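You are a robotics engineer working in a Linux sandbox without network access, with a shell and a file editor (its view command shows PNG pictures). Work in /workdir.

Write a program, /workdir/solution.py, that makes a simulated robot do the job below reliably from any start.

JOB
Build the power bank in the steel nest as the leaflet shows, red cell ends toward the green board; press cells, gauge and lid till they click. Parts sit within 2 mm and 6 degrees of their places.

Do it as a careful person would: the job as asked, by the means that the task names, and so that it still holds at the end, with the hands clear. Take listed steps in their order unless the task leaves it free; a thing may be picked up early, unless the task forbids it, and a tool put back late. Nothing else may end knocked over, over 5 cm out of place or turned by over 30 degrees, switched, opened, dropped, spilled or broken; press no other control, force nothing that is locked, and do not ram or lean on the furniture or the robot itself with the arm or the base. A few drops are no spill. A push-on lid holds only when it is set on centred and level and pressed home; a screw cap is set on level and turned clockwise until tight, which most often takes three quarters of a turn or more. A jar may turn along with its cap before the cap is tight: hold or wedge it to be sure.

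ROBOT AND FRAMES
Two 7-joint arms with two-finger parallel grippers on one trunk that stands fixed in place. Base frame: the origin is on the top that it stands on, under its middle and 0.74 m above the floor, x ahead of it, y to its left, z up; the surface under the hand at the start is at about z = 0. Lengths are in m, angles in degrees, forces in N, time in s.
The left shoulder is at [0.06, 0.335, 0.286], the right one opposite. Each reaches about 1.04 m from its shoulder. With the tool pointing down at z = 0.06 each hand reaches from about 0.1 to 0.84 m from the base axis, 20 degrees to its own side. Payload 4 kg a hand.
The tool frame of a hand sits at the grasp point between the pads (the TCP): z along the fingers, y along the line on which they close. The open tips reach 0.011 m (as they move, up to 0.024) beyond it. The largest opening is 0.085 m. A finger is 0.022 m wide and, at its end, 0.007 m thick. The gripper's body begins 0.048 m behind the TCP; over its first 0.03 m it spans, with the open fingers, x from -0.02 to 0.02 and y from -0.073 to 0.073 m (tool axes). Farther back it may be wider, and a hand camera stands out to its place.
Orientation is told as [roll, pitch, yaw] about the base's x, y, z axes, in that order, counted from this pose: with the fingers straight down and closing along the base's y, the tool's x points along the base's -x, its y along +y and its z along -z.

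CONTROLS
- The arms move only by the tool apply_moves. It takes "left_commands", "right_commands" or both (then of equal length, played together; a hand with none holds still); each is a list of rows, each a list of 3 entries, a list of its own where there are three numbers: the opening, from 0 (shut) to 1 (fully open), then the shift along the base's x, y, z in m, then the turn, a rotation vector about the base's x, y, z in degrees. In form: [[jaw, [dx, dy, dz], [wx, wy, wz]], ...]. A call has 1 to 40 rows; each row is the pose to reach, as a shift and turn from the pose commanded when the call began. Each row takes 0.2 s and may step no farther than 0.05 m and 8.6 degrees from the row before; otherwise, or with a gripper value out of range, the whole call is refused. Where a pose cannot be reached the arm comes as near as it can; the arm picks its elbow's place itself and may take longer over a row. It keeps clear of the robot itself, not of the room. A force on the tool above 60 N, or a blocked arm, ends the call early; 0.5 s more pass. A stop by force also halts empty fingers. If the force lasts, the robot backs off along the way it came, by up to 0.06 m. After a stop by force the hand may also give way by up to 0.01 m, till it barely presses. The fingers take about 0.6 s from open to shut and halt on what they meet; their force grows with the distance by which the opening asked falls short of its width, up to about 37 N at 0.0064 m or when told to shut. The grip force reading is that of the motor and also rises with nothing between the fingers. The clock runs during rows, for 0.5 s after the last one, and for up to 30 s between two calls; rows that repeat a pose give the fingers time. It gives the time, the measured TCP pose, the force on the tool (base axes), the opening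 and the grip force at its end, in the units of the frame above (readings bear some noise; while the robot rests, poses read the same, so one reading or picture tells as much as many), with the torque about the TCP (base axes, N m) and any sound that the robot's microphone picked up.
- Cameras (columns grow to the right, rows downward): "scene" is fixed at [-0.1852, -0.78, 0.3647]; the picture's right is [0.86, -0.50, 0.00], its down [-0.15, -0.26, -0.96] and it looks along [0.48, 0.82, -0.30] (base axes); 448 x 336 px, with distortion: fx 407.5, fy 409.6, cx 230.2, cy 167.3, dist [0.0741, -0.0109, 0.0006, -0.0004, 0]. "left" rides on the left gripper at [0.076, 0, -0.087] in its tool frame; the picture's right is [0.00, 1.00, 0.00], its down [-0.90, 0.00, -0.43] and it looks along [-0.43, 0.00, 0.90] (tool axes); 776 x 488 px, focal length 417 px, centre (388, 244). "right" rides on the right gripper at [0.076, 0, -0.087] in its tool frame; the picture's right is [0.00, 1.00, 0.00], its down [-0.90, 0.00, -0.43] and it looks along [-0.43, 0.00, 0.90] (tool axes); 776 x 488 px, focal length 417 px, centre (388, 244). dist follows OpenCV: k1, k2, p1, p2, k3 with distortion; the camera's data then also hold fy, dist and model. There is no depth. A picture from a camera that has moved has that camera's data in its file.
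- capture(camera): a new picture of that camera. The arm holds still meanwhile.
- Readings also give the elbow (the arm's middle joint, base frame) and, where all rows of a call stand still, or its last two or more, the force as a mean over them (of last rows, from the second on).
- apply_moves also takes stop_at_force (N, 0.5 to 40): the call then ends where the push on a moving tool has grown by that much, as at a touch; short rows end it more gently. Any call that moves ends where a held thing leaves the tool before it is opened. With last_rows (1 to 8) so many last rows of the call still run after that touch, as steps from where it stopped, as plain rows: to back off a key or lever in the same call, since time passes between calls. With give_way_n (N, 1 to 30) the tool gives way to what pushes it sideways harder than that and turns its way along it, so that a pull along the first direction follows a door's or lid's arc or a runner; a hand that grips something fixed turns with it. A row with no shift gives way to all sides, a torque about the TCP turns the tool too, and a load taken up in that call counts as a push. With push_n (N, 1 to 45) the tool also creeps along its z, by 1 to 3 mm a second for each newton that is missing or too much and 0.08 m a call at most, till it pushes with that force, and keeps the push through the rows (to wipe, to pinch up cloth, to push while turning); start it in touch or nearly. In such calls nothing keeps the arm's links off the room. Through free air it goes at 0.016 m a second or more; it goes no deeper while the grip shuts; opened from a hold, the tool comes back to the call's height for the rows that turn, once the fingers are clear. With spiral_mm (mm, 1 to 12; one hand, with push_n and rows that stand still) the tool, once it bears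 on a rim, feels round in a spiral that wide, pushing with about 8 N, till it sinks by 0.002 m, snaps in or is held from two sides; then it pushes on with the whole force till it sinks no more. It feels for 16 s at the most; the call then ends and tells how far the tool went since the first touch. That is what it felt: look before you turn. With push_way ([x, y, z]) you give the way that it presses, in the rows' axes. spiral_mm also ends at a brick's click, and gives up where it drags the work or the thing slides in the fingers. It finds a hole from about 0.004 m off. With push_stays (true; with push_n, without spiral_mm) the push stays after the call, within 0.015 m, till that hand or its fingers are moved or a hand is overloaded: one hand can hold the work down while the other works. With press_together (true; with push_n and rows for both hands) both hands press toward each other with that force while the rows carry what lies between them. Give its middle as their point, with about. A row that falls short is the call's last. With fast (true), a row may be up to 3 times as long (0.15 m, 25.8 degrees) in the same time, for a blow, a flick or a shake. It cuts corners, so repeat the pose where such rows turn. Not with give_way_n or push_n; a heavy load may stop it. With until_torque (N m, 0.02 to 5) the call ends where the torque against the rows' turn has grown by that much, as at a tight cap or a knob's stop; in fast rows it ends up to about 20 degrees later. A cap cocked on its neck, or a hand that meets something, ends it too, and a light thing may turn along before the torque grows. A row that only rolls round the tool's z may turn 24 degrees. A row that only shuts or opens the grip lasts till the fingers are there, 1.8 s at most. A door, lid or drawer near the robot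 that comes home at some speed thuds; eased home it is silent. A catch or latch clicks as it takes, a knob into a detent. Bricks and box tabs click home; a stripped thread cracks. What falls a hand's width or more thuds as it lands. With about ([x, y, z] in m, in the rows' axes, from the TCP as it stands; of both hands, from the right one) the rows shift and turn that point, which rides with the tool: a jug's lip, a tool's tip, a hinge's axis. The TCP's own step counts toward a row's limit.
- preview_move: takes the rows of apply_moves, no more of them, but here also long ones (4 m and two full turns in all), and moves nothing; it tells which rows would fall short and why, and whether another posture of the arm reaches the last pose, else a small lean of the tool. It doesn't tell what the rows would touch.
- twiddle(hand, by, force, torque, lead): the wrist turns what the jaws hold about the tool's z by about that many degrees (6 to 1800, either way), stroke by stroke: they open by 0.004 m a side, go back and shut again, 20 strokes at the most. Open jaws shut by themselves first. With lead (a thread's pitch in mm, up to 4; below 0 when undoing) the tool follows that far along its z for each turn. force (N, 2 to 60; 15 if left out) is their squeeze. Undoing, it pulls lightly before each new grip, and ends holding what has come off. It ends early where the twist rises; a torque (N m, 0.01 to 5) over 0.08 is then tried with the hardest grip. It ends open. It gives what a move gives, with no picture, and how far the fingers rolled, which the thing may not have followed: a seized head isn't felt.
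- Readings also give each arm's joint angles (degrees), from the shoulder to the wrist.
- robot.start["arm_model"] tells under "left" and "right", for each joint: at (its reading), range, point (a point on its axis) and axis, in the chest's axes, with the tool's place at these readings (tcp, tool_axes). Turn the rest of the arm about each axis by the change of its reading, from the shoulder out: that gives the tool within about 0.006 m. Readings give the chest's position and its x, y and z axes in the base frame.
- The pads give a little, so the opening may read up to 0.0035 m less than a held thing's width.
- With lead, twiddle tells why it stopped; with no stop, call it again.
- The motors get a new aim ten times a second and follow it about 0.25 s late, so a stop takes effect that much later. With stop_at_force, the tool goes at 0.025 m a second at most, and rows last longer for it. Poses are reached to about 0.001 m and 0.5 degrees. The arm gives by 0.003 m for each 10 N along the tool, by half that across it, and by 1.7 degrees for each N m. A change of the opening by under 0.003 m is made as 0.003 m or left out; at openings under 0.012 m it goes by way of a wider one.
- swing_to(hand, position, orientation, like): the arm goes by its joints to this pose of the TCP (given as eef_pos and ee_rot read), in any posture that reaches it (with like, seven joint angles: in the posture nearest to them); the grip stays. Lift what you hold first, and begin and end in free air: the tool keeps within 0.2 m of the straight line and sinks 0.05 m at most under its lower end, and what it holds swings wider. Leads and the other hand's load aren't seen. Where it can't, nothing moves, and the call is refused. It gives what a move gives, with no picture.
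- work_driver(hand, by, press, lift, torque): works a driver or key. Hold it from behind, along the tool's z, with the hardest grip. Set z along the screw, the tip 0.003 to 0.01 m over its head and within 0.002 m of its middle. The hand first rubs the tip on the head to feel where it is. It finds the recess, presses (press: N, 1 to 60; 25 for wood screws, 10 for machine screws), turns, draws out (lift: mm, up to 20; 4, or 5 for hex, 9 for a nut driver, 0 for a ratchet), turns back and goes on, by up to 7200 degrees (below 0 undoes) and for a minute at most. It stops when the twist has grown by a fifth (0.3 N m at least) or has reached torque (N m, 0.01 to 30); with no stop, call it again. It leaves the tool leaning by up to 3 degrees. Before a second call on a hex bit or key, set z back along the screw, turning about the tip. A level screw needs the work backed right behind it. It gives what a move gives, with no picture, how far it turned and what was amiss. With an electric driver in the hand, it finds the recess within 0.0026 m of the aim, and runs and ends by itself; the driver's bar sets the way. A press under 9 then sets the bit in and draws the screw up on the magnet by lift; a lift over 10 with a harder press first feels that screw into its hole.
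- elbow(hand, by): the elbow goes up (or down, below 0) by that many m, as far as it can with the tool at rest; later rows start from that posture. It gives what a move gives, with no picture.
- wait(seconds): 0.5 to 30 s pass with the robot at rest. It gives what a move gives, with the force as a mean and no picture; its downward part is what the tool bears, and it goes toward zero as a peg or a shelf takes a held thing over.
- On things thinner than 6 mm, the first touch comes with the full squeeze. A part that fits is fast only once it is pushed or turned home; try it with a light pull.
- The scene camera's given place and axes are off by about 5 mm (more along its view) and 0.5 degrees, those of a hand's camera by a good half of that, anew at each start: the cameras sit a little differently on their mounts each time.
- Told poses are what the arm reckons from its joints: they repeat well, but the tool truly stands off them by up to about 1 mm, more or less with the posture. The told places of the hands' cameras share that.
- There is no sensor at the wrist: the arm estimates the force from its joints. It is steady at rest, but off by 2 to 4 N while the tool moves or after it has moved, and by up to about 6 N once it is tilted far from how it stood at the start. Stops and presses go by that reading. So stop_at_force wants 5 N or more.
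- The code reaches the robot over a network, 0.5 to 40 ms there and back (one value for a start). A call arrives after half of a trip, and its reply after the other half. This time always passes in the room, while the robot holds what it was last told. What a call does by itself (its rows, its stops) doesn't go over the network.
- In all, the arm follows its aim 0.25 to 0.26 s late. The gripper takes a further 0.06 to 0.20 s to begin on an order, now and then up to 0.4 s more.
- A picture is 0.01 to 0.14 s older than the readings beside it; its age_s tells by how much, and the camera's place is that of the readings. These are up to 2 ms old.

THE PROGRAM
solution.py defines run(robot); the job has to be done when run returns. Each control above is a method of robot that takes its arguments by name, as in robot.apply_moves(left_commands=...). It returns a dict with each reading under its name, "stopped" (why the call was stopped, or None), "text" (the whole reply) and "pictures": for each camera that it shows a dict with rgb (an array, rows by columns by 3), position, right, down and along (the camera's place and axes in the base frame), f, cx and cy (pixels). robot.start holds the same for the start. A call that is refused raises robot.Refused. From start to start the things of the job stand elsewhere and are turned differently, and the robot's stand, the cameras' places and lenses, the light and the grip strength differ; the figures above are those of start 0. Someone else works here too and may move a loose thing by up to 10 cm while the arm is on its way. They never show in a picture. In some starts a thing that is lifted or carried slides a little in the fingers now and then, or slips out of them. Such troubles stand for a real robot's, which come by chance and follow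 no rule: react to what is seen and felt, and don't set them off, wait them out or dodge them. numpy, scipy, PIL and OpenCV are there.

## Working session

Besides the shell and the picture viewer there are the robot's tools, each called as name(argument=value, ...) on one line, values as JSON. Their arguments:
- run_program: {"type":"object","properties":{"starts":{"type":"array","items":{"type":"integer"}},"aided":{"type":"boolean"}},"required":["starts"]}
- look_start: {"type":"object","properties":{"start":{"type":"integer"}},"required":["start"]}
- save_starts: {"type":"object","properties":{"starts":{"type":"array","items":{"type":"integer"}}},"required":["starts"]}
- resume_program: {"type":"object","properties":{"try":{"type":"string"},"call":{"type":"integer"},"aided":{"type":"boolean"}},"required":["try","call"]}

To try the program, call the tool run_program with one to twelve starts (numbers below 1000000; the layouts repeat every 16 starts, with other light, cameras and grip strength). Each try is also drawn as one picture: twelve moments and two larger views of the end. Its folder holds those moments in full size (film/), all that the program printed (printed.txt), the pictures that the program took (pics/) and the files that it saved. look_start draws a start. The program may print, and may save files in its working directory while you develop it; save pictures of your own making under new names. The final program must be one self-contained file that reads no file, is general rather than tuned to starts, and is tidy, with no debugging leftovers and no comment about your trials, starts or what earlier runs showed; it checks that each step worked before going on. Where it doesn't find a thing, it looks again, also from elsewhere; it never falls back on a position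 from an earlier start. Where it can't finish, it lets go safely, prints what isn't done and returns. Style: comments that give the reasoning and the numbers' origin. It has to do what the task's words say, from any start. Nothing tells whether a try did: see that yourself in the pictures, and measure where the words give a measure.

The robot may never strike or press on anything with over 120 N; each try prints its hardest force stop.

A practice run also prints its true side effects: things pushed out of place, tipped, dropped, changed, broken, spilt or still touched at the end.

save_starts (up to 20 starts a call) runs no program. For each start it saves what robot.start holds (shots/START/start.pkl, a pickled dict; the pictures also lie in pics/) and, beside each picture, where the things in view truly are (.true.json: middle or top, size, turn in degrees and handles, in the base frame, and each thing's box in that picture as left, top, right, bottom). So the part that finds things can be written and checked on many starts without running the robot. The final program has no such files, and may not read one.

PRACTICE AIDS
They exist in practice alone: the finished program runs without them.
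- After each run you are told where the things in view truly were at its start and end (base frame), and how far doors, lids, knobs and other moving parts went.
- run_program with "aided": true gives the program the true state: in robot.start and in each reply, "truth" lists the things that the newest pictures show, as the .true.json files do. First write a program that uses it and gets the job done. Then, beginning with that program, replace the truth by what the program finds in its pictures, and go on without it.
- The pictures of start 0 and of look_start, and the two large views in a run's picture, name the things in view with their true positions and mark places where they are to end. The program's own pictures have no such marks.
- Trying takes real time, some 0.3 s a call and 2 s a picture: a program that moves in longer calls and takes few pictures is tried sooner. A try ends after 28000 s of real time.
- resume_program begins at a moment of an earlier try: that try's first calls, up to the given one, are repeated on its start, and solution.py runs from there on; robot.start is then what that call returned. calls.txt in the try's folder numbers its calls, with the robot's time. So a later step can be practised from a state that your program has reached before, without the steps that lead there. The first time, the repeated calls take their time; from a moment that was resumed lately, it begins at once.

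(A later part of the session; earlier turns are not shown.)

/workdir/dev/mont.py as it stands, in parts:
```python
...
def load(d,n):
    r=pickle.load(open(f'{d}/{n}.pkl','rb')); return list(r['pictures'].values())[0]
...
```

```bash
cd /workdir; cat src/30_fit.py; cat dev/pm.py
```

```text
# ------------------------------------------------------- fitting a model to pictures

def project(view, points):
    """Pixels of points given in the camera's frame."""
    return view.centre + view.focal * points[..., :2] / np.maximum(points[..., 2:], 1.0)


def look_along(view, scene, pixels):
    """What the models of a scene, as (model, pose in the camera's frame), show at these pixels."""
    rays = np.c_[(pixels - view.centre) / view.focal, np.ones(len(pixels))]
    depth = np.full(len(rays), np.inf)
    colour = np.tile(np.array(COLOURS["ground"], float), (len(rays), 1))
    normal = np.zeros((len(rays), 3))
    for model, T in scene:
        d, face = model.cast(inv(T)[:3, 3], rays @ T[:3, :3])
        nearer = d < depth
        depth[nearer] = d[nearer]
        colour[nearer] = model.colours[model.owner[face[nearer]]]
        normal[nearer] = model.planes[face[nearer], :3] @ T[:3, :3].T
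    return depth, colour, normal


class Edges:
    """The edges that a model should show in one picture, and the steps of colour found across them."""

    GRAIN = 0.5  # px between readings across an edge

    def __init__(self, view, model, T, others, reach):
        """T and the poses of the others, which may hide it, are in the camera's frame; reach is in px."""
        self.view, self.reach = view, reach
        points = apply(T, model.points)
        facing = np.einsum("nkj,nj->nk", model.faces @ T[:3, :3].T, points) < 0
        sharp = np.einsum("nj,nj->n", model.faces[:, 0], model.faces[:, 1]) < 0.85
        pixels = project(view, points)
        along = project(view, points + 0.1 * model.tangents @ T[:3, :3].T) - pixels
        length = norm(along) * 10 * model.spans
        across = unit(along[:, ::-1] * [1, -1])
        within = ((pixels > 3) & (pixels < np.array(view.rgb.shape[1::-1]) - 4)).all(1) & (points[:, 2] > 20)
        index = np.flatnonzero(within & (length > 0.3) & np.where(sharp, facing.any(1), facing.sum(1) == 1))

        # Rays just beside an edge tell whether it shows and which colours meet there; rays farther
        # out tell whether those colours are wide enough to be seen.
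        probes = pixels[index] + np.array([-0.05, 0.05, -1.4, 1.4])[:, None, None] * across[index]
        depth, colour, normal = [a.reshape(4, len(index), *a.shape[1:]) for a in
                                 look_along(view, [(model, T)] + others, probes.reshape(-1, 2))]
        shows = np.abs(depth[:2].min(0) - points[index, 2]) < np.where(sharp[index], 0.5, 3.0)
        shows &= (colour[:2] == colour[2:]).all((0, 2)) & (colour[:2].min((0, 2)) > 0)
        expected = np.log(np.maximum(colour[1], 1) / np.maximum(colour[0], 1))
        hue = expected - expected.mean(1, keepdims=True)
        by_hue = norm(hue) > 0.3
        by_light = ~by_hue & (np.abs(expected.mean(1)) > 0.4)
        crease = ~by_hue & ~by_light & (np.einsum("nj,nj->n", normal[0], normal[1]) < 0.8)
        crease &= (np.einsum("knj,knj->kn", normal[:2], normal[2:]) > 0.9 * norm(normal[:2])).all(0)
        keep = shows & (by_hue | by_light | crease)
        index, hue, by_hue, crease, expected = index[keep], hue[keep], by_hue[keep], crease[keep], expected[keep]
        self.index, self.points, self.pixels, self.across = index, model.points[index], pixels[index], across[index]
        self.crease = crease
        # Between two faces of one colour the light decides whether there is a step at all.
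        self.weight = np.minimum(length[index], 6) * np.where(crease, 0.25, 1.0)
        self.offsets = np.arange(-reach - 2, reach + 2.01, self.GRAIN)
        self.quality = self.place = np.zeros((len(index), len(self.offsets)))
        if len(index):
            self._find_steps(np.where(by_hue[:, None], hue, expected.mean(1, keepdims=True)), by_hue)

    def _find_steps(self, expected, by_hue):
        """Rates each step along the normals. Shading leaves hue alone, so hue is preferred to brightness."""
        line = self.pixels[:, None] + self.offsets[:, None] * self.across[:, None]
        along = self.across[:, None, ::-1] * [1, -1]
        profile = sum(cv2.remap(self.view.rgb, (line + s * along).astype(np.float32), None, cv2.INTER_LINEAR,
                                borderMode=cv2.BORDER_REPLICATE) for s in (-1, 0, 1)) / 3
        expected = np.where(self.crease[:, None], 0.25, expected)
        way = unit(expected)[:, None]
        slope = (gaussian_filter1d(profile, 1.4, axis=1, order=1, mode="nearest") * way).sum(2)
        logs = np.log(gaussian_filter1d(profile, 1.0, axis=1, mode="nearest") + 6)
        step = np.zeros_like(logs)
        step[:, 3:-3] = logs[:, 6:] - logs[:, :-6]
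        size = (step * way).sum(2)
        slope[self.crease], size[self.crease] = np.abs(slope[self.crease]), np.abs(size[self.crease])
        stray = norm(step - step.mean(2, keepdims=True)) * ~by_hue[:, None]
        quality = np.clip((size - stray - 0.06) / (0.35 * norm(expected))[:, None], 0, 1)
        before, after = np.roll(slope, 1, 1), np.roll(slope, -1, 1)
        peak = (slope > before) & (slope >= after) & (slope > 0.45 * maximum_filter1d(slope, 9, axis=1))
        self.quality = quality * peak
        bend = np.minimum(before - 2 * slope + after, -1e-6)
        self.place = self.offsets + self.GRAIN * np.clip(0.5 * (before - after) / bend, -0.5, 0.5)

    def moved(self, T):
        """How far each edge point goes along its normal when the model takes the pose T."""
        return ((project(self.view, apply(T, self.points)) - self.pixels) * self.across).sum(1)

    def match(self, moved, width):
        """The best step for each point: the distance to it and how well it fits."""
        gap = self.place - moved[:, None]
        fit = self.quality * np.exp(-0.5 * (gap / width) ** 2)
        best = (np.arange(len(fit)), fit.argmax(1))
        return gap[best], fit[best]

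    def scores(self, moved, width):
        """The summed fit for many trial poses at once; moved has a row for each."""
        spread = np.exp(-0.5 * ((self.offsets[:, None] - self.offsets) / width) ** 2)
        table = np.pad(np.minimum(self.quality @ spread, 1) * self.weight[:, None], ((0, 0), (1, 1)))
        column = np.clip(np.rint((moved - self.offsets[0]) / self.GRAIN).astype(int) + 1, 0, table.shape[1] - 1)
        return table[np.arange(len(table)), column].sum(1)


class Fit:
    """Fits the unknowns x so that models' edges fall on the steps in pictures.

    layout(x) lists (view, model, pose in the camera's frame, others there that may hide it).
    spread is each unknown's standard deviation round 0. The result holds x, its uncertainty,
    the share of the expected edges that were found and their length in px.
    """

    EDGE_NOISE = 1.6  # px; that large because the errors of neighbouring edge points go together

    def __init__(self, layout, spread, reaches=(10, 4, 3), search=0):
        self.layout, self.spread = layout, np.asarray(spread, float)
        self.x = np.zeros(len(spread))
        for number, reach in enumerate(reaches):
            self.edges = [Edges(*entry, reach) for entry in layout(self.x)]
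            if search and number == 0:
                self._search(search, max(1.0, reach / 8))
            start = max(1.5, reach / 6) if search and number == 0 else reach / 2
            for width in np.geomspace(start, 0.8, 4):
                self._step(width)
        fits = [e.match(m, 0.8)[1] for e, m in zip(self.edges, self._moved(self.x))]
        self.found = np.array([f @ e.weight for f, e in zip(fits, self.edges)])
        self.wanted = np.array([e.weight.sum() for e in self.edges])
        self.length = self.found.sum()
        self.share = self.length / (self.wanted.sum() + 10)

    def _moved(self, x):
        return [e.moved(entry[2]) for e, entry in zip(self.edges, self.layout(x))]

    def _slopes(self):
        here = self._moved(self.x)
        there = [self._moved(self.x + 0.01 * d) for d in np.eye(len(self.x))]
        return here, [np.stack([(t[k] - h) / 0.01 for t in there], 1) for k, h in enumerate(here)]

    def _search(self, trials, width):
        """Tries poses all over the spread, since descent alone ends at the nearest step of any kind."""
        here, slopes = self._slopes()
        chance = np.random.default_rng(0)
        best = np.zeros((1, len(self.x)))
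        for scale in (1.0, 0.4, 0.15):
            tried = np.vstack([best, best[chance.integers(len(best), size=trials)]
                               + chance.normal(size=(trials, len(self.x))) * self.spread * scale])
            score = sum(e.scores(h + tried @ s.T, width) for e, h, s in zip(self.edges, here, slopes))
            score = score * np.exp(-0.01 * ((tried / self.spread) ** 2).sum(1))
            best = tried[np.argsort(-score)[:8]]
        self.x = self.x + best[0]

    def _step(self, width):
        here, slopes = self._slopes()
        change = np.zeros(len(self.x))
        for _ in range(2):
            matrix, pull = np.diag(self.spread ** -2), -(self.x + change) / self.spread ** 2
            for edges, h, slope in zip(self.edges, here, slopes):
                gap, fit = edges.match(h + slope @ change, width)
                weighted = slope.T * (fit * edges.weight / self.EDGE_NOISE ** 2)
                matrix, pull = matrix + weighted @ slope, pull + weighted @ gap
            change += np.linalg.solve(matrix, pull)
        self.x = self.x + change
        self.doubt = np.sqrt(np.diag(np.linalg.inv(matrix)))
# parametric models for measuring
exec(open('/workdir/src/10_geometry.py').read()); exec(open('/workdir/src/30_fit.py').read())
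COLOURS=dict(ground=(100,100,98),steel=(125,120,112),white=(190,188,176),black=(35,35,35),red=(165,40,35),yellow=(185,145,28),orange=(210,105,30),blue=(42,95,165),green=(35,95,45),metal=(170,166,156),bar=(150,172,188),pad=(85,85,85),hand=(0,0,0),tin=(100,100,100))
def rib(x0,x1,y0,y1,lo,hi,c): return np.vstack([box((x0,x1),(y0,y1),(lo,hi-c)),box((x0+c,x1-c),(y0+c,y1-c),(hi,))])
D={}
D['shell']=dict(hx=95,hy=25,r=5,w=2,h=14,fl=2,s0=-88,s1=-17.3,s2=53.4,sw=3.5,lane=11,m0=-77,m1=-6.5,p0=-27.5,p1=43.2,ml=4,mw=1,gap=1.7,rw=1.5,rh=12,rc=1,sv=20.5,px0=63.5,px1=84.5,py=18,pr=2.5,ph=12,pinr=1.4,pinh=15.5,tab=90,tabh=16,tabw=5,k0=56.9)
def shell(p):
    S=[(v,'white') for v in wall(rounded(p.hx,p.hy,p.r),rounded(p.hx-p.w,p.hy-p.w,p.r-p.w),0,p.h)]
    S.append((prism(rounded(p.hx-1,p.hy-1,p.r),0.1,p.fl),'white',False))
    z=(p.fl-.003,p.fl+.003)
    for s,c in ((p.s0,'black'),(p.s1,'yellow'),(p.s2,'red')): S.append((box((s-p.sw,s+p.sw),(-23,23),z),c))
    for v in (-p.lane,p.lane):
        for m in (p.m0,p.m1): S.append((box((m-p.ml,m+p.ml),(v-p.mw,v+p.mw),z),'black'))
        for m in (p.p0,p.p1): S+=[(box((m-p.ml,m+p.ml),(v-p.mw,v+p.mw),z),'red'),(box((m-p.mw,m+p.mw),(v-p.ml,v+p.ml),z),'red')]
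    for a,b in ((p.s0+p.gap,p.s1-p.gap),(p.s1+p.gap,p.s2-p.gap),(p.s2+p.gap,p.k0+.6)):
        for y0,y1 in ((-p.rw,p.rw),(p.sv,23.5),(-23.5,-p.sv)): S.append((rib(a,b,y0,y1,p.fl,p.rh,p.rc),'white'))
    for v in (-p.py,p.py):
        for u in (p.px0,p.px1): S.append((prism(circle(p.pr,(u,v),12),p.fl,p.ph),'white'))
        S.append((loft((circle(p.pinr,(p.px1,v),12),p.ph),(circle(p.pinr,(p.px1,v),12),p.pinh-1),(circle(.5,(p.px1,v),12),p.pinh)),'white'))
    for s in (-1,1): S.append((rib(*sorted((s*p.tab,s*93)),-p.tabw,p.tabw,p.fl,p.tabh,.8),'white'))
    return S
D['nest']=dict(hx=110,hy=40,r=5,t=8,h=13,ix=95.5,ox=103.5,iy=25.5,oy=33.5,x0=81.5,y0=3,c=2,cz=2)
def nest(p):
    S=[(prism(rounded(p.hx,p.hy,p.r),0,p.t),'steel')]
    for s in itertools.product((-1,1),repeat=2):
        a=np.vstack([box((p.ix,p.ox),(p.y0,p.iy),(p.t,p.h-p.cz)),box((p.ix+p.c,p.ox),(p.y0,p.iy),(p.h,))])
        b=np.vstack([box((p.x0,p.ox),(p.iy,p.oy),(p.t,p.h-p.cz)),box((p.x0,p.ox),(p.iy+p.c,p.oy),(p.h,))])
        S+=[(a*[*s,1],'black'),(b*[*s,1],'black')]
    return S
D['lid']=dict(hx=95,hy=25,r=5,h=12,c=0.5,bx=66.5,by=12,br=6,gx=66.5,gy=-7.5,ga=5,gb=9)
def lid(p):
    z=(p.h-.003,p.h+.003)
    return [(loft((rounded(p.hx,p.hy,p.r),0),(rounded(p.hx,p.hy,p.r),p.h)),'white'),(prism(circle(p.br,(p.bx,p.by)),*z),'black'),(prism(rounded(p.ga,p.gb,0,(p.gx,p.gy)),*z),'black')]
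D['pcb']=dict(hx=15.5,hy=21,t=1.6,u0=2,u1=15.5,v0=.5,v1=15,uh=8,bx=-8.3,by=12.3,ro=6.6,ri=5.4,rh=4,gx=-8.3,gy=-7.3,ia=6.4,ib=10.4,oa=7.6,ob=11.6,gh=4,kx=9.5,ky=18.2,kr=1.7)
def pcb(p):
    S=[(prism(rounded(p.hx,p.hy,1.5,pieces=2),0,p.t),'green')]
    for s in (-1,1):
        S.append((box((p.u0,p.u1),(s*p.v0,s*p.v1),(p.t,p.uh)),'metal'))
        S.append((prism(circle(p.kr,(p.kx,s*p.ky),12),p.t-.003,p.t+.003),'tin'))
    S+=[(v,'black') for v in wall(circle(p.ro,(p.bx,p.by),16),circle(p.ri,(p.bx,p.by),16),p.t,p.rh)]
    S+=[(v,'black') for v in wall(rounded(p.oa,p.ob,0,(p.gx,p.gy)),rounded(p.ia,p.ib,0,(p.gx,p.gy)),p.t,p.gh)]
    return S
D['gauge']=dict(hx=6,hy=10,h=8,a=3.7,b=1.3,d=4)
def gauge(p):
    return [(prism(rounded(p.hx,p.hy,.8,pieces=1),0,p.h),'black')]+[(box((-p.a,p.a),(k*p.d-p.b,k*p.d+p.b),(p.h-.003,p.h+.003)),'bar') for k in (-1.5,-.5,.5,1.5)]
D['button']=dict(r=5,h=12,c=1,cz=1)
def button(p): return [(loft((circle(p.r),0),(circle(p.r),p.h-p.cz),(circle(p.r-p.c),p.h)),'orange')]
D['plate']=dict(t=1.3,hy=22.5,h=17,lane=11,a=4,z0=4,z1=13,b=2.3,c=2)
def plate(p,col='red'):
    S=[(box((-p.t,p.t),(-p.hy,p.hy),(0,p.h)),col)]
    for v in (-p.lane,p.lane): S.append((np.vstack([box((-p.t,p.t),(v-p.a,v+p.a),(p.z0,p.z1)),box((-p.b,p.b),(v-p.a,v+p.a),(p.z0+p.c,p.z1-p.c))]),'tin'))
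    return S
D['cell']=dict(r=9.2,hx=32.5,red=22.5,c=.6)
def cell(p):
    return [(loft((circle(p.r-p.c,corners=32),-p.hx),(circle(p.r,corners=32),p.c-p.hx),(circle(p.r,corners=32),p.red))[:,[2,0,1]]+[0,0,p.r],'blue'),(loft((circle(p.r,corners=32),p.red),(circle(p.r,corners=32),p.hx-p.c),(circle(p.r-p.c,corners=32),p.hx))[:,[2,0,1]]+[0,0,p.r],'red')]
D['finger']=dict(hx=11,L=37.5,t0=1.3,t1=7.5,a=7.5,b=5,a2=10,b2=2,y=0,z=0)
def finger(p):
    o=np.array([[s*x,z] for s in (-1,1) for x,z in ((p.hx,-p.L),(p.hx,-p.b),(p.a2,-p.b2),(p.a,0))])
    return [(prism(o,0,p.t0)[:,[0,2,1]]+[0,p.y,p.z],'black'),(prism(o,p.t0,p.t1)[:,[0,2,1]]+[0,p.y,p.z],'pad'),
      (np.vstack([box((-7.5,7.5),(p.t1,13),(-7,)),box((-8,8),(p.t1,17),(-30,))]),'hand',False),
      (np.vstack([box((-19,19),(4,24),(-39,-60)),box((-19,19),(10,20),(-34,)),box((-10,10),(40,),(-50,-60))]),'hand',False)]
class NS:
    def __init__(s,d): s.__dict__.update(d)
def draw(view,edges,T,scale=4,pad=12,gain=1.3):
    px=project(view,apply(T,edges.points)); 
    if not len(px): return None
    lo=np.maximum(px.min(0)-pad,0).astype(int); hi=(px.max(0)+pad).astype(int)
    scale=min(scale,900/(hi-lo).max())
    im=cv2.resize(np.clip(view.rgb[lo[1]:hi[1],lo[0]:hi[0]]*gain,0,255).astype(np.uint8),None,fx=scale,fy=scale,interpolation=cv2.INTER_CUBIC)
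    g,f=edges.match(edges.moved(T),0.8)
    for q,ff in zip((px-lo+.5)*scale-.5,f): cv2.circle(im,tuple(np.rint(q).astype(int)),1,(0,255,0) if ff>.4 else (255,0,255),-1)
    return im
def tile(ims,w,h,c,name='m'):
    out=[]
    for i in ims:
        if i is None: continue
        s=min(w/i.shape[1],h/i.shape[0],1.5); i=cv2.resize(i,None,fx=s,fy=s,interpolation=cv2.INTER_AREA)[:h,:w]
        o=np.zeros((h,w,3),np.uint8); o[:i.shape[0],:i.shape[1]]=i; out.append(o)
    while len(out)%c: out.append(out[0]*0)
    cv2.imwrite(f'/workdir/pics/{name}.png',np.vstack([np.hstack(out[i:i+c]) for i in range(0,len(out),c)])[...,::-1])

D['shell'].update(hx=94.8,h=11.7,fl=2.2,s0=-87.7,s1=-17.5,s2=52.7,m0=-77.5,m1=-7.4,p0=-27.7,p1=42.5,rh=11.3,px0=62.9,px1=83.8,py=18,ph=11.8,pinh=16,tab=89.6,tabh=13.6,k0=56.8)
D['nest'].update(hx=110.3,hy=40.3,ix=95.4,ox=103.4,iy=25.4,oy=33.4,x0=81.4,y0=3.4,c=1.5,cz=1.5)
D['pcb'].update(bx=-7.5,gx=-7.5,gy=-7,ro=6.9,ri=5.5,rh=4.4,gh=3.1,oa=7.9,ob=11.9,kx=10)
D['gauge'].update(h=7,a=3.4,b=1.1)
D['button'].update(h=11)

D['shell'].update(hx=95,h=11.4,fl=1.9,s0=-88,s1=-17.6,s2=52.8,m0=-77.7,p0=-27.8,p1=42.6,rh=11.1,px0=63.1,px1=84,py=18.2,ph=11.6,pinh=16.4,tab=89.9,tabh=13.6,k0=56.9,bz=1,bc=1)
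_sh=shell
def shell(p):
    S=_sh(p); W=wall(rounded(p.hx,p.hy,p.r),rounded(p.hx-p.w,p.hy-p.w,p.r-p.w),p.bz,p.h)
    return [(v,'white') for v in W]+[(loft((rounded(p.hx-p.bc,p.hy-p.bc,p.r-p.bc),0),(rounded(p.hx,p.hy,p.r),p.bz)),'white')]+S[len(W):]
D['plate']=dict(t=1.5,hy=22.5,h=17,lane=11,a=4.1,z0=3,z1=14,b=2.3,c=2.8,k=.7,kz=.7,ky=.7,bk=.7,bz=.7,by=.7)
def plate(p,col='red'):
    S=[(loft((rounded(p.t-p.bk,p.hy-p.by),0),(rounded(p.t,p.hy),p.bz),(rounded(p.t,p.hy),p.h-p.kz),(rounded(p.t-p.k,p.hy-p.ky),p.h)),col)]
    for v in (-p.lane,p.lane): S.append((np.vstack([box((-p.t,p.t),(v-p.a,v+p.a),(p.z0,p.z1)),box((-p.b,p.b),(v-p.a,v+p.a),(p.z0+p.c,p.z1-p.c))]),'tin'))
    return S
D['lid'].update(c=.7,cz=.7)
_lid=lid
def lid(p): return [(loft((rounded(p.hx,p.hy,p.r),0),(rounded(p.hx,p.hy,p.r),p.h-p.cz),(rounded(p.hx-p.c,p.hy-p.c,p.r-p.c),p.h)),'white')]+_lid(p)[1:]
```

```bash
cd /workdir; cat dev/base0.py; cat dev/iktest.py; cat dev/fingers.py; cat dev/mont.py dev/crop.py dev/ortho.py; cat solution.py | tail -50; ls runs/004_start2 runs/006_start2
```

```text
import numpy as np, cv2, pickle, os, time
from scipy.spatial.transform import Rotation as Rot
R0=np.diag([-1.,1,-1])
def rot_of(rpy): return Rot.from_euler('xyz',rpy,degrees=True).as_matrix()@R0
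class H:
    def __init__(s,robot):
        s.r=robot; s.last=robot.start; s.jaw={'left':1.,'right':1.}; s.n=0
    def pose(s,h): return np.array(s.last[h+'_eef_pos']),rot_of(s.last[h+'_ee_rot'])
    def move(s,h,p=None,rpy=None,jaw=None,step=0.04,**kw):
        p0,Ra=s.pose(h)
        p=p0 if p is None else np.array(p,float)
        Rb=Ra if rpy is None else (rot_of(rpy) if np.ndim(rpy)==1 else rpy)
        w=Rot.from_matrix(Rb@Ra.T).as_rotvec(degrees=True); d=p-p0
        if jaw is not None: s.jaw[h]=jaw
        n=int(max(1,np.ceil(np.linalg.norm(d)/step),np.ceil(np.linalg.norm(w)/8)))
        rows=[[s.jaw[h],(d*k/n).tolist(),(w*k/n).tolist()] for k in range(1,n+1)]
        s.last=s.r.apply_moves(**{h+'_commands':rows},**kw)
        if s.last['stopped']: print('STOP',s.last['stopped'])
        return s.last
    def cap(s,h,name):
        r=s.r.capture(camera=h)
        pic=r['pictures'][h]
        pickle.dump({k:v for k,v in r.items()},open(name+'.pkl','wb'))
        return pic
    def look(s,h,target,dist,rpy,name):
        R=rot_of(rpy); a=R@np.array([-0.4322,0,0.9018]); c=np.array(target)-a*dist
        p=c-R@np.array([0.076,0,-0.087])
        hull=np.array([[x,y,z] for x in (-.011,.011) for y in (-.05,.05) for z in (0.012,)]+[[.1,y,z] for y in (-.025,.025) for z in (-.075,-.11)])
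        low=(p+hull@R.T)[:,2].min()
        if low<0.034: p[2]+=0.034-low
        s.move(h,p,rpy); s.move(h)
        return s.cap(h,name)
exec(open('/workdir/src/10_geometry.py').read())
import pickle
L=pickle.load(open('/workdir/runs/008_start2/log.pk','rb')); AM=L[0]; R0=np.diag([-1.,1,-1])
def fk(a,q):
    m=AM[a]; T=pose((0.2,0.2,286.1)); P=[];A=[]
    for p,ax,q0,qq in zip(np.array(m['point'])*1e3,np.array(m['axis']),m['at'],q):
        P.append(apply(T,p)); A.append(T[:3,:3]@ax); T=T@pose(p)@turn(unit(ax)*(qq-q0))@pose(-p)
    return T@pose(np.array(m['tcp'])*1e3,np.array(m['tool_axes']).T),np.array(P),np.array(A)
def ik(a,q,G,W):
    for _ in range(3):
        T,P,A=fk(a,q); e=change_between(T,G); J=np.vstack([np.cross(A,T[:3,3]-P).T*np.pi/180,A.T])
        q=q+W*(J.T@np.linalg.solve((J*W)@J.T+1e-3*np.eye(6),e))
    return q
for W in (np.ones(7),):
  for a in ('left','right'):
    q=np.array(AM[a]['at']); qp=q.copy()
    for l in L[1:]:
        if l[0]!=a: continue
        G=pose(np.array(l[3])*1e3,Rotation.from_euler('xyz',l[4],degrees=True).as_matrix()@R0)
        out=[]
        for qq in (q,qp):
            T=fk(a,qq)[0]; c=change_between(T,G)
            for s in np.linspace(.1,1,10): qq=ik(a,qq,nudged(T,c*s),W)
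            out.append(qq)
        q=out[0]; qp=np.array(l[5]); print(a[0],np.abs(out[1]-qp).max().round(1),np.abs(q-qp).max().round(1),norm(fk(a,qp)[0][:3,3]-G[:3,3]).round(1),end=' | ')
exec(open('/workdir/dev/pm.py').read())
import pickle
R0=np.diag([-1.,1,-1]); N=[]; views=[]
def mk(p,w): return NS(dict(rgb=p['rgb'].astype(np.float32),centre=np.array([387.5,243.5]),focal=416.7,w=w))
for s in range(16):
    d=pickle.load(open(f'/workdir/shots/{s}/start.pkl','rb'))
    for h in ('left','right'):
        p=d['pictures'][h]; T=pose(np.array(d[h+'_eef_pos'])*1e3,Rotation.from_euler('xyz',d[h+'_ee_rot'],degrees=True).as_matrix()@R0)
        N.append(inv(T)@pose(p['position']*1e3,np.stack([p['right'],p['down'],p['along']],1)))
        views.append((len(N)-1,mk(p,d[h+'_opening']*1e3)))
NOM=np.mean(N,0); print(NOM.round(4)); u,s,v=np.linalg.svd(NOM[:3,:3]); NOM[:3,:3]=u@v
from mont import load
for j,w in ((100,85.3),(60,51.2),(30,25.2),(12,10.1)): views.append((5,mk(load('/workdir/runs/006_start2',f'jaw{j}'),w)))
for n in ('pcb_v','nestB_v','lid_b'): views.append((5,mk(load('/workdir/runs/006_start2',n),85.3)))
def tip(w): return 11+np.sqrt(57.5**2-(37-(85.4-w)/2)**2)-44
def fpose(w,s): return turn((0,0,0 if s>0 else 180))@pose((0,w/2,tip(w)))
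dims=dict(D['finger']); keys=[k for k in dims if k not in ('z','hx')]; d0=np.array([dims[k] for k in keys]); nk=len(keys)
x=np.zeros(nk+6*32); spread=np.r_[[1.]*nk,np.tile([1.6]*3+[.18]*3,32)]
def solids(x): return finger(NS({**dims,**dict(zip(keys,d0+x[:nk]))}))
M=Model(solids(x),1.)
for c,v in views[:32]:
    f=Fit(lambda y:[(v,M,inv(nudged(NOM,y))@fpose(v.w,s),[]) for s in (1,-1)],[1.6]*3+[.18]*3,reaches=(22,5,3),search=600); x[nk+6*c:][:6]=f.x
for reach,w in ((5,2),(4,1.4),(3,1),(3,.8),(3,.7)):
    M=Model(solids(x),1.)
    L=[(c,v,s) for c,v in views for s in (1,-1)]
    Tc=lambda x,c,v,s: inv(nudged(NOM,x[nk+6*c:][:6]))@fpose(v.w,s)
    E=[Edges(v,M,Tc(x,c,v,s),[],reach) for c,v,s in L]
    src=M.source; off=np.r_[0,np.cumsum([len(s) for s in M.solids])]; ia=(off[src[:,0].astype(int)]+src[:,1]).astype(int); ib=(off[src[:,0].astype(int)]+src[:,2]).astype(int)
    def moved(x):
        A=np.vstack([s[0] for s in solids(x)]); pts=A[ia]*(1-src[:,3:])+A[ib]*src[:,3:]
        return [((project(e.view,apply(Tc(x,*l),pts[e.index]))-e.pixels)*e.across).sum(1) for l,e in zip(L,E)]
    h=moved(x); J=np.stack([(np.concatenate(moved(x+.01*d))-np.concatenate(h))/.01 for d in np.eye(len(x))],1)
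    cut=np.cumsum([len(a) for a in h])[:-1]; dx=np.zeros(len(x))
    for _ in range(4):
        m=[e.match(a+j@dx,w) for e,a,j in zip(E,h,np.split(J,cut))]
        g=np.concatenate([a[0] for a in m]); W=np.concatenate([a[1]*e.weight for a,e in zip(m,E)])/1.5**2
        H=(J.T*W)@J+np.diag(spread**-2.); dx+=np.linalg.solve(H,(J.T*W)@g-(x+dx)/spread**2)
    x+=dx
s=np.sqrt(np.diag(np.linalg.inv(H)))
print(' '.join(f'{k}={v:.2f}({e:.2f})' for k,v,e in zip(keys,d0+x[:nk],s)),np.sqrt((W*g*g).sum()/W.sum()))
C=x[nk:].reshape(32,6); print(C.mean(0).round(2),C.std(0).round(2),s[nk:nk+6].round(2)); print(C[5].round(2), 'BA',(NOM[:3,:3]@[.72,-1.29,1.64]).round(2),(NOM[:3,:3]@[.196,.194,.198]).round(2))
M=Model(solids(x),1.)
tile([draw(v,Edges(v,M,Tc(x,c,v,s),[],3),Tc(x,c,v,s),gain=1.8) for c,v,s in [L[i] for i in (0,3,66,68,71,72)]],420,520,3)
import pickle,cv2,numpy as np,sys
def load(d,n):
    r=pickle.load(open(f'{d}/{n}.pkl','rb')); return list(r['pictures'].values())[0]
if __name__=='__main__':
    d=sys.argv[1]; names=sys.argv[3:]; c=int(sys.argv[2])
    ims=[load(d,n)['rgb'][::-1,::-1].copy() for n in names]
    for i,n in zip(ims,names): cv2.putText(i,n,(5,480),0,0.6,(255,255,0),2)
    while len(ims)%c: ims.append(ims[0]*0)
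    cv2.imwrite('/workdir/pics/m.png',np.vstack([np.hstack(ims[i:i+c]) for i in range(0,len(ims),c)])[...,::-1])
import sys,cv2,numpy as np
sys.path.insert(0,'/workdir/dev')
from mont import load
def proj(p,X):
    d=np.asarray(X)-p['position']; z=d@p['along']
    return np.stack([p['cx']+p['f']*(d@p['right'])/z,p['cy']+p['f']*(d@p['down'])/z],-1)
def crop(p,X,half,out=500,gain=1.2):
    u,v=proj(p,X); z=(np.asarray(X)-p['position'])@p['along']; r=half*p['f']/z
    s=out/(2*r); M=np.array([[-s,0,out/2+s*u],[0,-s,out/2+s*v]])
    return np.clip(cv2.warpAffine(p['rgb'],M,(out,out),flags=cv2.INTER_CUBIC)*gain,0,255).astype(np.uint8)
def sheet(ims,c,name='m'):
    while len(ims)%c: ims.append(ims[0]*0)
    cv2.imwrite(f'/workdir/pics/{name}.png',np.vstack([np.hstack(ims[i:i+c]) for i in range(0,len(ims),c)])[...,::-1])
import sys; sys.path.insert(0,'/workdir/dev')
from crop import *
import pickle
def ortho(p,c,yaw,z,ur,vr,s,gain=1.3,tick=5):
    a=np.radians(yaw); U=np.array([np.cos(a),np.sin(a),0]); V=np.array([-np.sin(a),np.cos(a),0])
    uu,vv=np.meshgrid(np.arange(ur[0],ur[1],1/s),np.arange(vr[1],vr[0],-1/s))
    X=np.array([c[0],c[1],z])+1e-3*(uu[...,None]*U+vv[...,None]*V)
    q=proj(p,X).astype(np.float32)
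    im=np.clip(cv2.remap(p['rgb'],q[...,0],q[...,1],cv2.INTER_CUBIC)*gain,0,255).astype(np.uint8)
    for u in range(int(np.ceil(ur[0]/tick))*tick,ur[1],tick):
        for v in range(int(np.ceil(vr[0]/tick))*tick,vr[1],tick):
            cv2.circle(im,(int((u-ur[0])*s),int((vr[1]-v)*s)),1,(0,255,255),-1)
        if u%10==0: cv2.putText(im,str(u),(int((u-ur[0])*s)-8,12),0,0.45,(255,255,0),1)
    for v in range(int(np.ceil(vr[0]/10))*10,vr[1],10): cv2.putText(im,str(v),(0,int((vr[1]-v)*s)+4),0,0.45,(255,255,0),1)
    return im
        p0,Ra=s.pose(h)
        p=p0 if p is None else np.array(p,float)
        Rb=Ra if rpy is None else (rot_of(rpy) if np.ndim(rpy)==1 else rpy)
        w=Rot.from_matrix(Rb@Ra.T).as_rotvec(degrees=True); d=p-p0
        if jaw is not None: s.jaw[h]=jaw
        n=int(max(1,np.ceil(np.linalg.norm(d)/step),np.ceil(np.linalg.norm(w)/8)))
        rows=[[s.jaw[h],(d*k/n).tolist(),(w*k/n).tolist()] for k in range(1,n+1)]
        s.last=s.r.apply_moves(**{h+'_commands':rows},**kw)
        if s.last['stopped']: print('STOP',s.last['stopped'])
        return s.last
    def cap(s,h,name):
        r=s.r.capture(camera=h)
        pic=r['pictures'][h]
        pickle.dump({k:v for k,v in r.items()},open(name+'.pkl','wb'))
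        return pic
    def look(s,h,target,dist,rpy,name):
        R=rot_of(rpy); a=R@np.array([-0.4322,0,0.9018]); c=np.array(target)-a*dist
        p=c-R@np.array([0.076,0,-0.087])
        hull=np.array([[x,y,z] for x in (-.011,.011) for y in (-.05,.05) for z in (0.012,)]+[[.1,y,z] for y in (-.025,.025) for z in (-.075,-.11)])
        low=(p+hull@R.T)[:,2].min()
        if low<0.034: p[2]+=0.034-low
        s.move(h,p,rpy); s.move(h)
        return s.cap(h,name)
def run(robot):
    h=H(robot); log=[]
    def mv(a,p,r,**k):
        h.move(a,p,r,**k); log.append((a,p,r,h.last[a+'_eef_pos'],h.last[a+'_ee_rot'],h.last[a+'_joint angles'],h.last[a+'_elbow']))
    log.append(robot.start['arm_model'])
    mv('left',[0.4,0.2,0.33],[0,0,45]); mv('left',[0.36,0.25,0.33],[0,0,90]); mv('left',[0.36,0.25,0.33],[0,-20,90]); h.cap('left','wallL')
    mv('left',[0.36,0.25,0.33],[0,0,90])
    mv('right',[0.4,-0.3,0.33],[0,0,-45]); mv('right',[0.36,-0.35,0.33],[0,0,-90]); mv('right',[0.36,-0.35,0.33],[0,-20,-90]); h.cap('right','wallR'); mv('right',[0.36,-0.42,0.33],[0,0,-90])
    for p,r in (([0.3,0.1,0.2],[0,0,90]),([0.3,-0.06,0.1],[0,0,90]),([0.3,-0.06,0.1],[0,0,135]),([0.3,-0.06,0.1],[0,0,180]),([0.3,-0.06,0.1],[0,0,225]),([0.3,-0.06,0.1],[0,0,270]),([0.3,-0.06,0.1],[0,0,180]),([0.3,-0.06,0.1],[0,0,90]),([0.3,-0.06,0.1],[0,0,0]),([0.3,-0.06,0.1],[0,0,-45]),([0.3,-0.06,0.1],[0,0,45]),([0.26,-0.23,0.08],[0,0,90]),([0.18,-0.27,0.08],[0,0,90]),([0.26,-0.23,0.08],[0,0,90]),([0.3,-0.1,0.1],[0,45,90]),([0.3,-0.1,0.1],[0,0,90]),([0.3,-0.1,0.1],[0,-45,90]),([0.3,-0.1,0.1],[0,0,90]),([0.42,0.13,0.1],[0,0,90]),([0.3,-0.06,0.1],[0,0,90])):
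        mv('left',p,r)
    a='left'
    def rel(rows): h.last=robot.apply_moves(left_commands=[[1,(np.array(d[:3])*1e-3).tolist(),list(map(float,d[3:]))] for d in rows])
    def st(): return np.r_[np.array(h.last['left_eef_pos'])*1e3,h.last['left_ee_rot']]
    np.set_printoptions(precision=2,suppress=True,linewidth=170)
    z=np.zeros(6); rel([z]*3); s0=st(); q0=np.array(h.last['left_joint angles']); rng=np.random.default_rng(0)
    for mode in ('plain','down','slow'):
        E=[];Q=[]
        for k in range(8):
            d=np.r_[rng.normal(size=3)*6,rng.normal(size=3)*1]
            up=np.array([0,0,10,0,0,0.])
            if mode=='plain': rel([d,d,z,z,z,z])
            if mode=='down': rel([d,d,up,up,up/2,z,z,z,z])
            if mode=='slow': rel([d,d,d/2,d/4,d/8,d/16,z,z,z,z])
            E.append(st()-s0); Q.append(np.array(h.last['left_joint angles'])-q0)
        print(mode,np.mean(E,0),np.std(E,0))
    for k in range(12): rel([np.array([0.2,0,0,0,0,0])]*3); print(st()-s0-[0.2*(k+1),0,0,0,0,0],np.array(h.last['left_joint angles'])-q0)
    pickle.dump(log,open('log.pk','wb'))
runs/004_start2:
calls.txt
film
film.png
lid0.pkl
lid1.pkl
nest0.pkl
nest1.pkl
nest2.pkl
over.pkl
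pcb0.pkl
pcb1.pkl
pcb2.pkl
pics
printed.txt
shell0.pkl
shell1.pkl
shell2.pkl
shell3.pkl
shell4.pkl
solution.py

runs/006_start2:
calls.txt
film
film.png
gauge_a.pkl
gauge_b.pkl
gauge_c.pkl
gauge_v.pkl
jaw0.pkl
jaw100.pkl
jaw12.pkl
jaw30.pkl
jaw60.pkl
lid_a.pkl
lid_b.pkl
lid_c.pkl
lid_v.pkl
nestB_a.pkl
nestB_b.pkl
nestB_c.pkl
nestB_v.pkl
pcb_a.pkl
pcb_b.pkl
pcb_c.pkl
pcb_v.pkl
pics
printed.txt
shA_b.pkl
shA_c.pkl
shA_v.pkl
shB_b.pkl
shB_c.pkl
shB_v.pkl
shC_b.pkl
shC_c.pkl
shC_v.pkl
solution.py
```

```bash
cd /workdir; python3 - <<'E'
import json,glob,pickle
for s in range(16):
    seen={}
    for f in glob.glob(f'shots/{s}/pics/*.true.json'):
        d=json.load(open(f))
        L=d if isinstance(d,list) else d.get('things',d)
        for t in L:
            key=(t['name'],tuple(t.get('centre',t.get('top',[]))))
            seen[key]=t
    if s==0: print(list(seen.values())[0])
    out=[]
    for (n,c),t in sorted(seen.items()):
        n=n.replace('power bank ','').replace(' contact plate','P').replace('round ','').replace('battery job ','').replace('charger board','pcb').replace('charge ','').replace('push ','').replace('assembly ','')
        out.append(f"{n}({c[0]*1e3:.0f},{c[1]*1e3:.0f},{c[2]*1e3:.0f})y{t.get('yaw')}"+(f"t{t['tilt']}" if t.get('tilt') else ''))
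    print(s,' '.join(out))
E
```

```text
{'name': 'power bank shell', 'centre': [0.411, -0.064, 0.016], 'size': [0.19, 0.05, 0.016], 'yaw': -90.0, 'tilt': 0, 'foot_top_z': [0.008, 0.024], 'box': [32, 68, 275, 132]}
0 nest(305,-64,15)y-90.0 board(313,-64,8)y-90.0 blackP(412,-183,17)y-78.0 gauge(288,-299,20)y-90.0 pcb(258,-229,20)y0.0 leaflet(580,-37,133)y-89.0 lid(166,25,14)y96.0t13 shell(411,-64,16)y-90.0 button(268,-345,6)y66.0 redP(433,-316,17)y-23.0 cell(190,217,9)y1.0 cell(321,150,17)y-119.0t80 cell(409,72,17)y9.0t11 cell(441,144,17)y-113.0t11 yellowP(463,-262,9)y-178.0
1 nest(305,-64,15)y-90.0 board(313,-64,8)y-90.0 blackP(404,-187,17)y-54.0 gauge(288,-299,20)y-90.0 pcb(258,-229,20)y0.0 leaflet(576,-84,133)y-91.0 lid(154,40,12)y-109.0t7 shell(411,-64,16)y-90.0 button(204,-237,14)y24.0 redP(367,-339,8)y-103.0t101 cell(289,131,17)y90.0t3 cell(349,131,17)y90.0t3 cell(371,220,14)y102.0t17 cell(433,116,17)y-105.0t11 yellowP(347,-232,17)y-156.0
2 nest(305,-64,15)y-90.0 board(313,-64,8)y-90.0 blackP(413,-198,17)y96.0 gauge(288,-299,20)y-90.0 pcb(258,-229,20)y0.0 leaflet(580,-64,133)y-90.0 lid(208,-64,14)y-90.0 shell(411,-64,16)y-90.0 button(249,-292,14)y81.0 redP(208,-239,17)y-175.0 cell(129,133,9)y-58.0t163 cell(289,131,17)y90.0t3 cell(349,131,17)y90.0t3 cell(437,136,17)y25.0t11 yellowP(392,76,17)y-42.0
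3 nest(305,-64,15)y-90.0 board(313,-64,8)y-90.0 blackP(307,-212,17)y-50.0 pcb(258,-229,20)y0.0 leaflet(583,-56,133)y-89.0 lid(208,-64,14)y-90.0 shell(427,-91,16)y89.0 redP(372,-348,5)y-68.0t121 cell(406,40,17)y157.0t11 cell(409,131,17)y-90.0t3 yellowP(381,-136,17)y180.0
4 nest(305,-64,15)y-90.0 board(313,-64,8)y-90.0 blackP(440,-263,17)y-116.0 gauge(288,-299,20)y-90.0 pcb(258,-229,20)y0.0 leaflet(580,-64,133)y-90.0 lid(162,78,13)y91.0t15 shell(411,-64,16)y-90.0 button(177,-212,14)y49.0 redP(367,-339,8)y79.0t92 cell(301,271,9)y136.0t115 cell(329,76,17)y7.0t11 cell(378,152,17)y-76.0t11 cell(433,62,17)y174.0t11 yellowP(346,-225,17)y171.0
5 nest(305,-64,15)y-90.0 board(313,-64,8)y-90.0 blackP(409,-197,17)y70.0 gauge(288,-299,20)y-90.0 pcb(258,-229,20)y0.0 leaflet(580,-64,133)y-90.0 lid(160,-193,13)y101.0t9 shell(411,-64,16)y-90.0 button(358,-300,14)y-99.0 redP(447,-343,2)y-94.0t90 cell(289,131,17)y90.0t3 cell(307,189,17)y3.0t11 cell(349,131,17)y90.0t3 cell(443,90,17)y123.0t8 yellowP(331,-239,17)y-164.0
6 nest(312,163,15)y-135.0 board(317,158,8)y-135.0 blackP(267,-6,17)y-135.0 pcb(162,80,20)y-45.0 leaflet(496,-40,133)y-134.0 lid(177,214,14)y-135.0 shell(387,88,16)y-135.0 button(190,-114,6)y175.0 redP(241,-138,14)y36.0t15 cell(294,334,17)y-175.0t11 cell(438,313,17)y45.0t3 cell(481,270,17)y45.0t3 cell(495,177,17)y-85.0t11 yellowP(190,5,17)y143.0
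7 nest(305,-64,15)y-90.0 board(313,-64,8)y-90.0 blackP(449,95,17)y-28.0 gauge(288,-299,20)y-90.0 pcb(258,-229,20)y0.0 leaflet(575,-62,133)y-90.0 lid(184,-319,13)y-103.0t5 shell(411,-64,16)y-90.0 button(161,-156,6)y41.0 redP(390,-326,17)y25.0 cell(289,131,17)y90.0t3 cell(309,265,9)y126.0t174 cell(349,131,17)y90.0t3 cell(409,131,17)y-90.0t3 yellowP(307,-222,17)y178.0
8 nest(305,-64,15)y-90.0 board(313,-64,8)y-90.0 blackP(317,-227,17)y-65.0 gauge(288,-299,20)y-90.0 pcb(258,-229,20)y0.0 leaflet(580,-64,133)y-90.0 lid(208,-64,14)y-90.0 shell(411,-64,16)y-90.0 button(465,-270,5)y90.0t90 redP(347,-306,17)y170.0 cell(313,105,17)y55.0 cell(409,131,17)y-90.0t3 cell(450,84,17)y81.0 yellowP(426,-261,17)y-18.0
9 nest(305,-64,15)y-90.0 board(313,-64,8)y-90.0 blackP(382,-8,17)y18.0 gauge(288,-299,20)y-90.0 pcb(258,-229,20)y0.0 leaflet(577,-84,133)y-89.0 lid(161,-66,13)y107.0t8 shell(431,-78,16)y-90.0 button(329,-332,14)y141.0 redP(158,-293,7)y-23.0t90 cell(195,178,17)y168.0t11 cell(304,142,17)y-169.0t11 cell(389,149,17)y-94.0t145 cell(394,46,17)y3.0t11 yellowP(383,-277,17)y102.0
10 nest(305,-64,15)y-90.0 board(313,-64,8)y-90.0 blackP(365,-244,17)y126.0 gauge(288,-299,20)y-90.0 pcb(258,-229,20)y0.0 leaflet(580,-64,133)y-90.0 lid(174,-71,14)y73.0 shell(411,-64,16)y-90.0 button(162,-303,6)y-44.0 redP(361,-351,6)y-90.0t97 cell(313,157,17)y-91.0t11 cell(349,131,17)y90.0t3 cell(398,77,17)y118.0t11 cell(465,257,9)y-32.0t11 yellowP(445,-223,17)y-166.0
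11 nest(355,-64,15)y-90.0 board(363,-64,8)y-90.0 blackP(401,-249,17)y-171.0 gauge(338,-299,20)y-90.0 pcb(308,-229,20)y0.0 leaflet(630,-64,133)y-90.0 lid(207,-70,12)y98.0t10 shell(461,-64,16)y-90.0 button(241,-201,14)y73.0 redP(251,-300,17)y-26.0 cell(339,131,17)y90.0t3 cell(399,131,17)y90.0t3 cell(473,86,17)y44.0 cell(481,235,9)y-11.0 yellowP(471,-272,17)y94.0
12 nest(305,-64,15)y-90.0 board(313,-64,8)y-90.0 blackP(309,-244,17)y-60.0 gauge(288,-299,20)y-90.0 pcb(258,-229,20)y0.0 leaflet(578,-81,133)y-90.0 lid(155,106,12)y-99.0t9 shell(411,-64,16)y-90.0 button(226,-122,14)y-162.0 redP(213,-273,17)y-79.0 cell(251,161,17)y88.0 cell(289,131,17)y90.0t3 cell(349,131,17)y90.0t3 cell(437,83,17)y-110.0 yellowP(378,-228,17)y-90.0
13 nest(305,-64,15)y-90.0 board(313,-64,8)y-90.0 blackP(464,-284,9)y3.0 gauge(288,-299,20)y-90.0 pcb(258,-229,20)y0.0 leaflet(580,-64,133)y-90.0 lid(156,80,12)y106.0t8 shell(411,-64,16)y-90.0 button(206,-348,6)y24.0 redP(410,-352,6)y144.0t90 cell(289,131,17)y90.0t3 cell(345,139,17)y11.0t122 cell(403,219,15)y103.0t55 cell(434,102,17)y49.0t11 yellowP(418,-230,17)y115.0
14 nest(305,-64,15)y-90.0 board(313,-64,8)y-90.0 blackP(318,-215,17)y-128.0 gauge(288,-299,20)y-90.0 pcb(258,-229,20)y0.0 leaflet(580,-64,133)y-90.0 lid(195,141,14)y-110.0 shell(411,-64,16)y-90.0 button(152,-243,5)y-90.0t90 redP(357,-330,17)y51.0 cell(289,131,17)y90.0t3 cell(294,295,9)y32.0t90 cell(349,131,17)y90.0t3 cell(452,111,17)y79.0t11 yellowP(448,-275,17)y-106.0
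15 nest(305,-64,15)y-90.0 board(313,-64,8)y-90.0 blackP(365,-281,17)y80.0 gauge(288,-299,20)y-90.0 pcb(258,-229,20)y0.0 leaflet(580,-64,133)y-90.0 lid(208,-64,14)y-90.0 shell(411,-64,16)y-90.0 button(364,-333,14)y13.0 redP(467,-324,9)y150.0 cell(220,195,17)y79.0t11 cell(289,131,17)y90.0t3 cell(349,131,17)y90.0t3 cell(424,140,17)y-120.0t15 yellowP(452,-246,17)y19.0
```

```bash
cd /workdir; python3 dev/mont.py runs/004_start2 2 over nest0 pcb0 shell0; ls start0/pics; python3 - <<'E'
import pickle
d=pickle.load(open('/workdir/shots/0/start.pkl','rb'))
print(d.keys()); print(d['arm_model']); print(d['text'][:1500])
E
```

```text
000_left.json
000_left.png
000_right.json
000_right.png
000_scene.json
000_scene.png
dict_keys(['stopped', 'text', 'time', 'left_eef_pos', 'left_ee_rot', 'left_contact_force', 'left_ft_torque', 'left_opening', 'left_grasp_force', 'left_joint angles', 'left_elbow', 'right_eef_pos', 'right_ee_rot', 'right_contact_force', 'right_ft_torque', 'right_opening', 'right_grasp_force', 'right_joint angles', 'right_elbow', 'chest position', 'chest axes', 'pictures', 'arm_model'])
{'left': {'at': [-0.16, 22.58, -40.99, 85.91, 15.02, 77.07, 138.22], 'range': [[-175.0, 175.0], [-126.0, 126.0], [-175.0, 175.0], [2.0, 145.0], [-175.0, 175.0], [-117.0, 117.0], [-175.0, 175.0]], 'point': [[0.06, 0.33, -0.1283], [0.06, 0.3354, 0.0], [0.1407, 0.342, 0.1943], [0.2177, 0.3374, 0.3902], [0.3648, 0.1966, 0.3452], [0.4414, 0.1274, 0.3216], [0.4415, 0.1273, 0.1541]], 'axis': [[0.0, 0.0, -1.0], [-0.0028, 1.0, 0.0], [0.384, 0.0011, 0.9234], [0.6035, 0.7566, -0.2518], [0.7244, -0.6522, -0.2233], [0.6692, 0.7431, 0.0009], [0.0009, 0.0004, -1.0]], 'slides': [False, False, False, False, False, False, False], 'tcp': [0.4416, 0.1274, 0.0121], 'tool_axes': [[-1.0, 0.0039, -0.0009], [0.0039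, 1.0, 0.0004], [0.0009, 0.0004, -1.0]]}, 'right': {'at': [-29.75, 26.86, -54.35, 96.24, 23.18, 68.93, 149.76], 'range': [[-175.0, 175.0], [-126.0, 126.0], [-175.0, 175.0], [2.0, 145.0], [-175.0, 175.0], [-117.0, 117.0], [-175.0, 175.0]], 'point': [[0.06, -0.33, -0.1283], [0.0573, -0.3347, 0.0], [0.1367, -0.3874, 0.1877], [0.217, -0.429, 0.3778], [0.3831, -0.3257, 0.3053], [0.4685, -0.2759, 0.2673], [0.4685, -0.2757, 0.0999]], 'axis': [[0.0, 0.0, 1.0], [0.4963, 0.8682, 0.0], [-0.3922, 0.2242, -0.8921], [-0.3401, 0.8658, 0.3671], [-0.807, -0.4691, 0.3588], [-0.5027, 0.8645, -0.0004], [-0.0009, 0.0, 1.0]], 'slides': [False, False, False, False, False, False, False], 'tcp': [0.4686, -0.2757, -0.0422], 'tool_axes': [[-1.0, 0.0011, -0.0009], [0.0011, 1.0, 0.0], [0.0009, 0.0, -1.0]]}}
time: 0.0
left_eef_pos: [0.4414, 0.1275, 0.298]
left_ee_rot: [0.0, 0.0, -0.2]
left_contact_force: [0.0, 0.0, 0.0]
left_ft_torque: [0.0, 0.0, 0.0]
left_opening: 0.0851
left_grasp_force: 0.1
left_joint angles: [-0.2, 22.6, -41.0, 85.9, 15.0, 77.1, 138.2]
left_elbow: [0.218, 0.337, 0.676]
right_eef_pos: [0.4686, -0.2759, 0.2436]
right_ee_rot: [0.0, 0.0, -0.1]
right_contact_force: [0.0, 0.0, 0.0]
right_ft_torque: [0.0, 0.0, 0.0]
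right_opening: 0.0851
right_grasp_force: 0.1
right_joint angles: [-29.8, 26.9, -54.3, 96.2, 23.2, 68.9, 149.8]
right_elbow: [0.217, -0.429, 0.6639]
chest position: [-0.0, 0.0001, 0.2857]
chest axes: [[1.0, 0.0, 0.0], [0.0, 1.0, 0.0], [0.0, 0.0, 1.0]]
```

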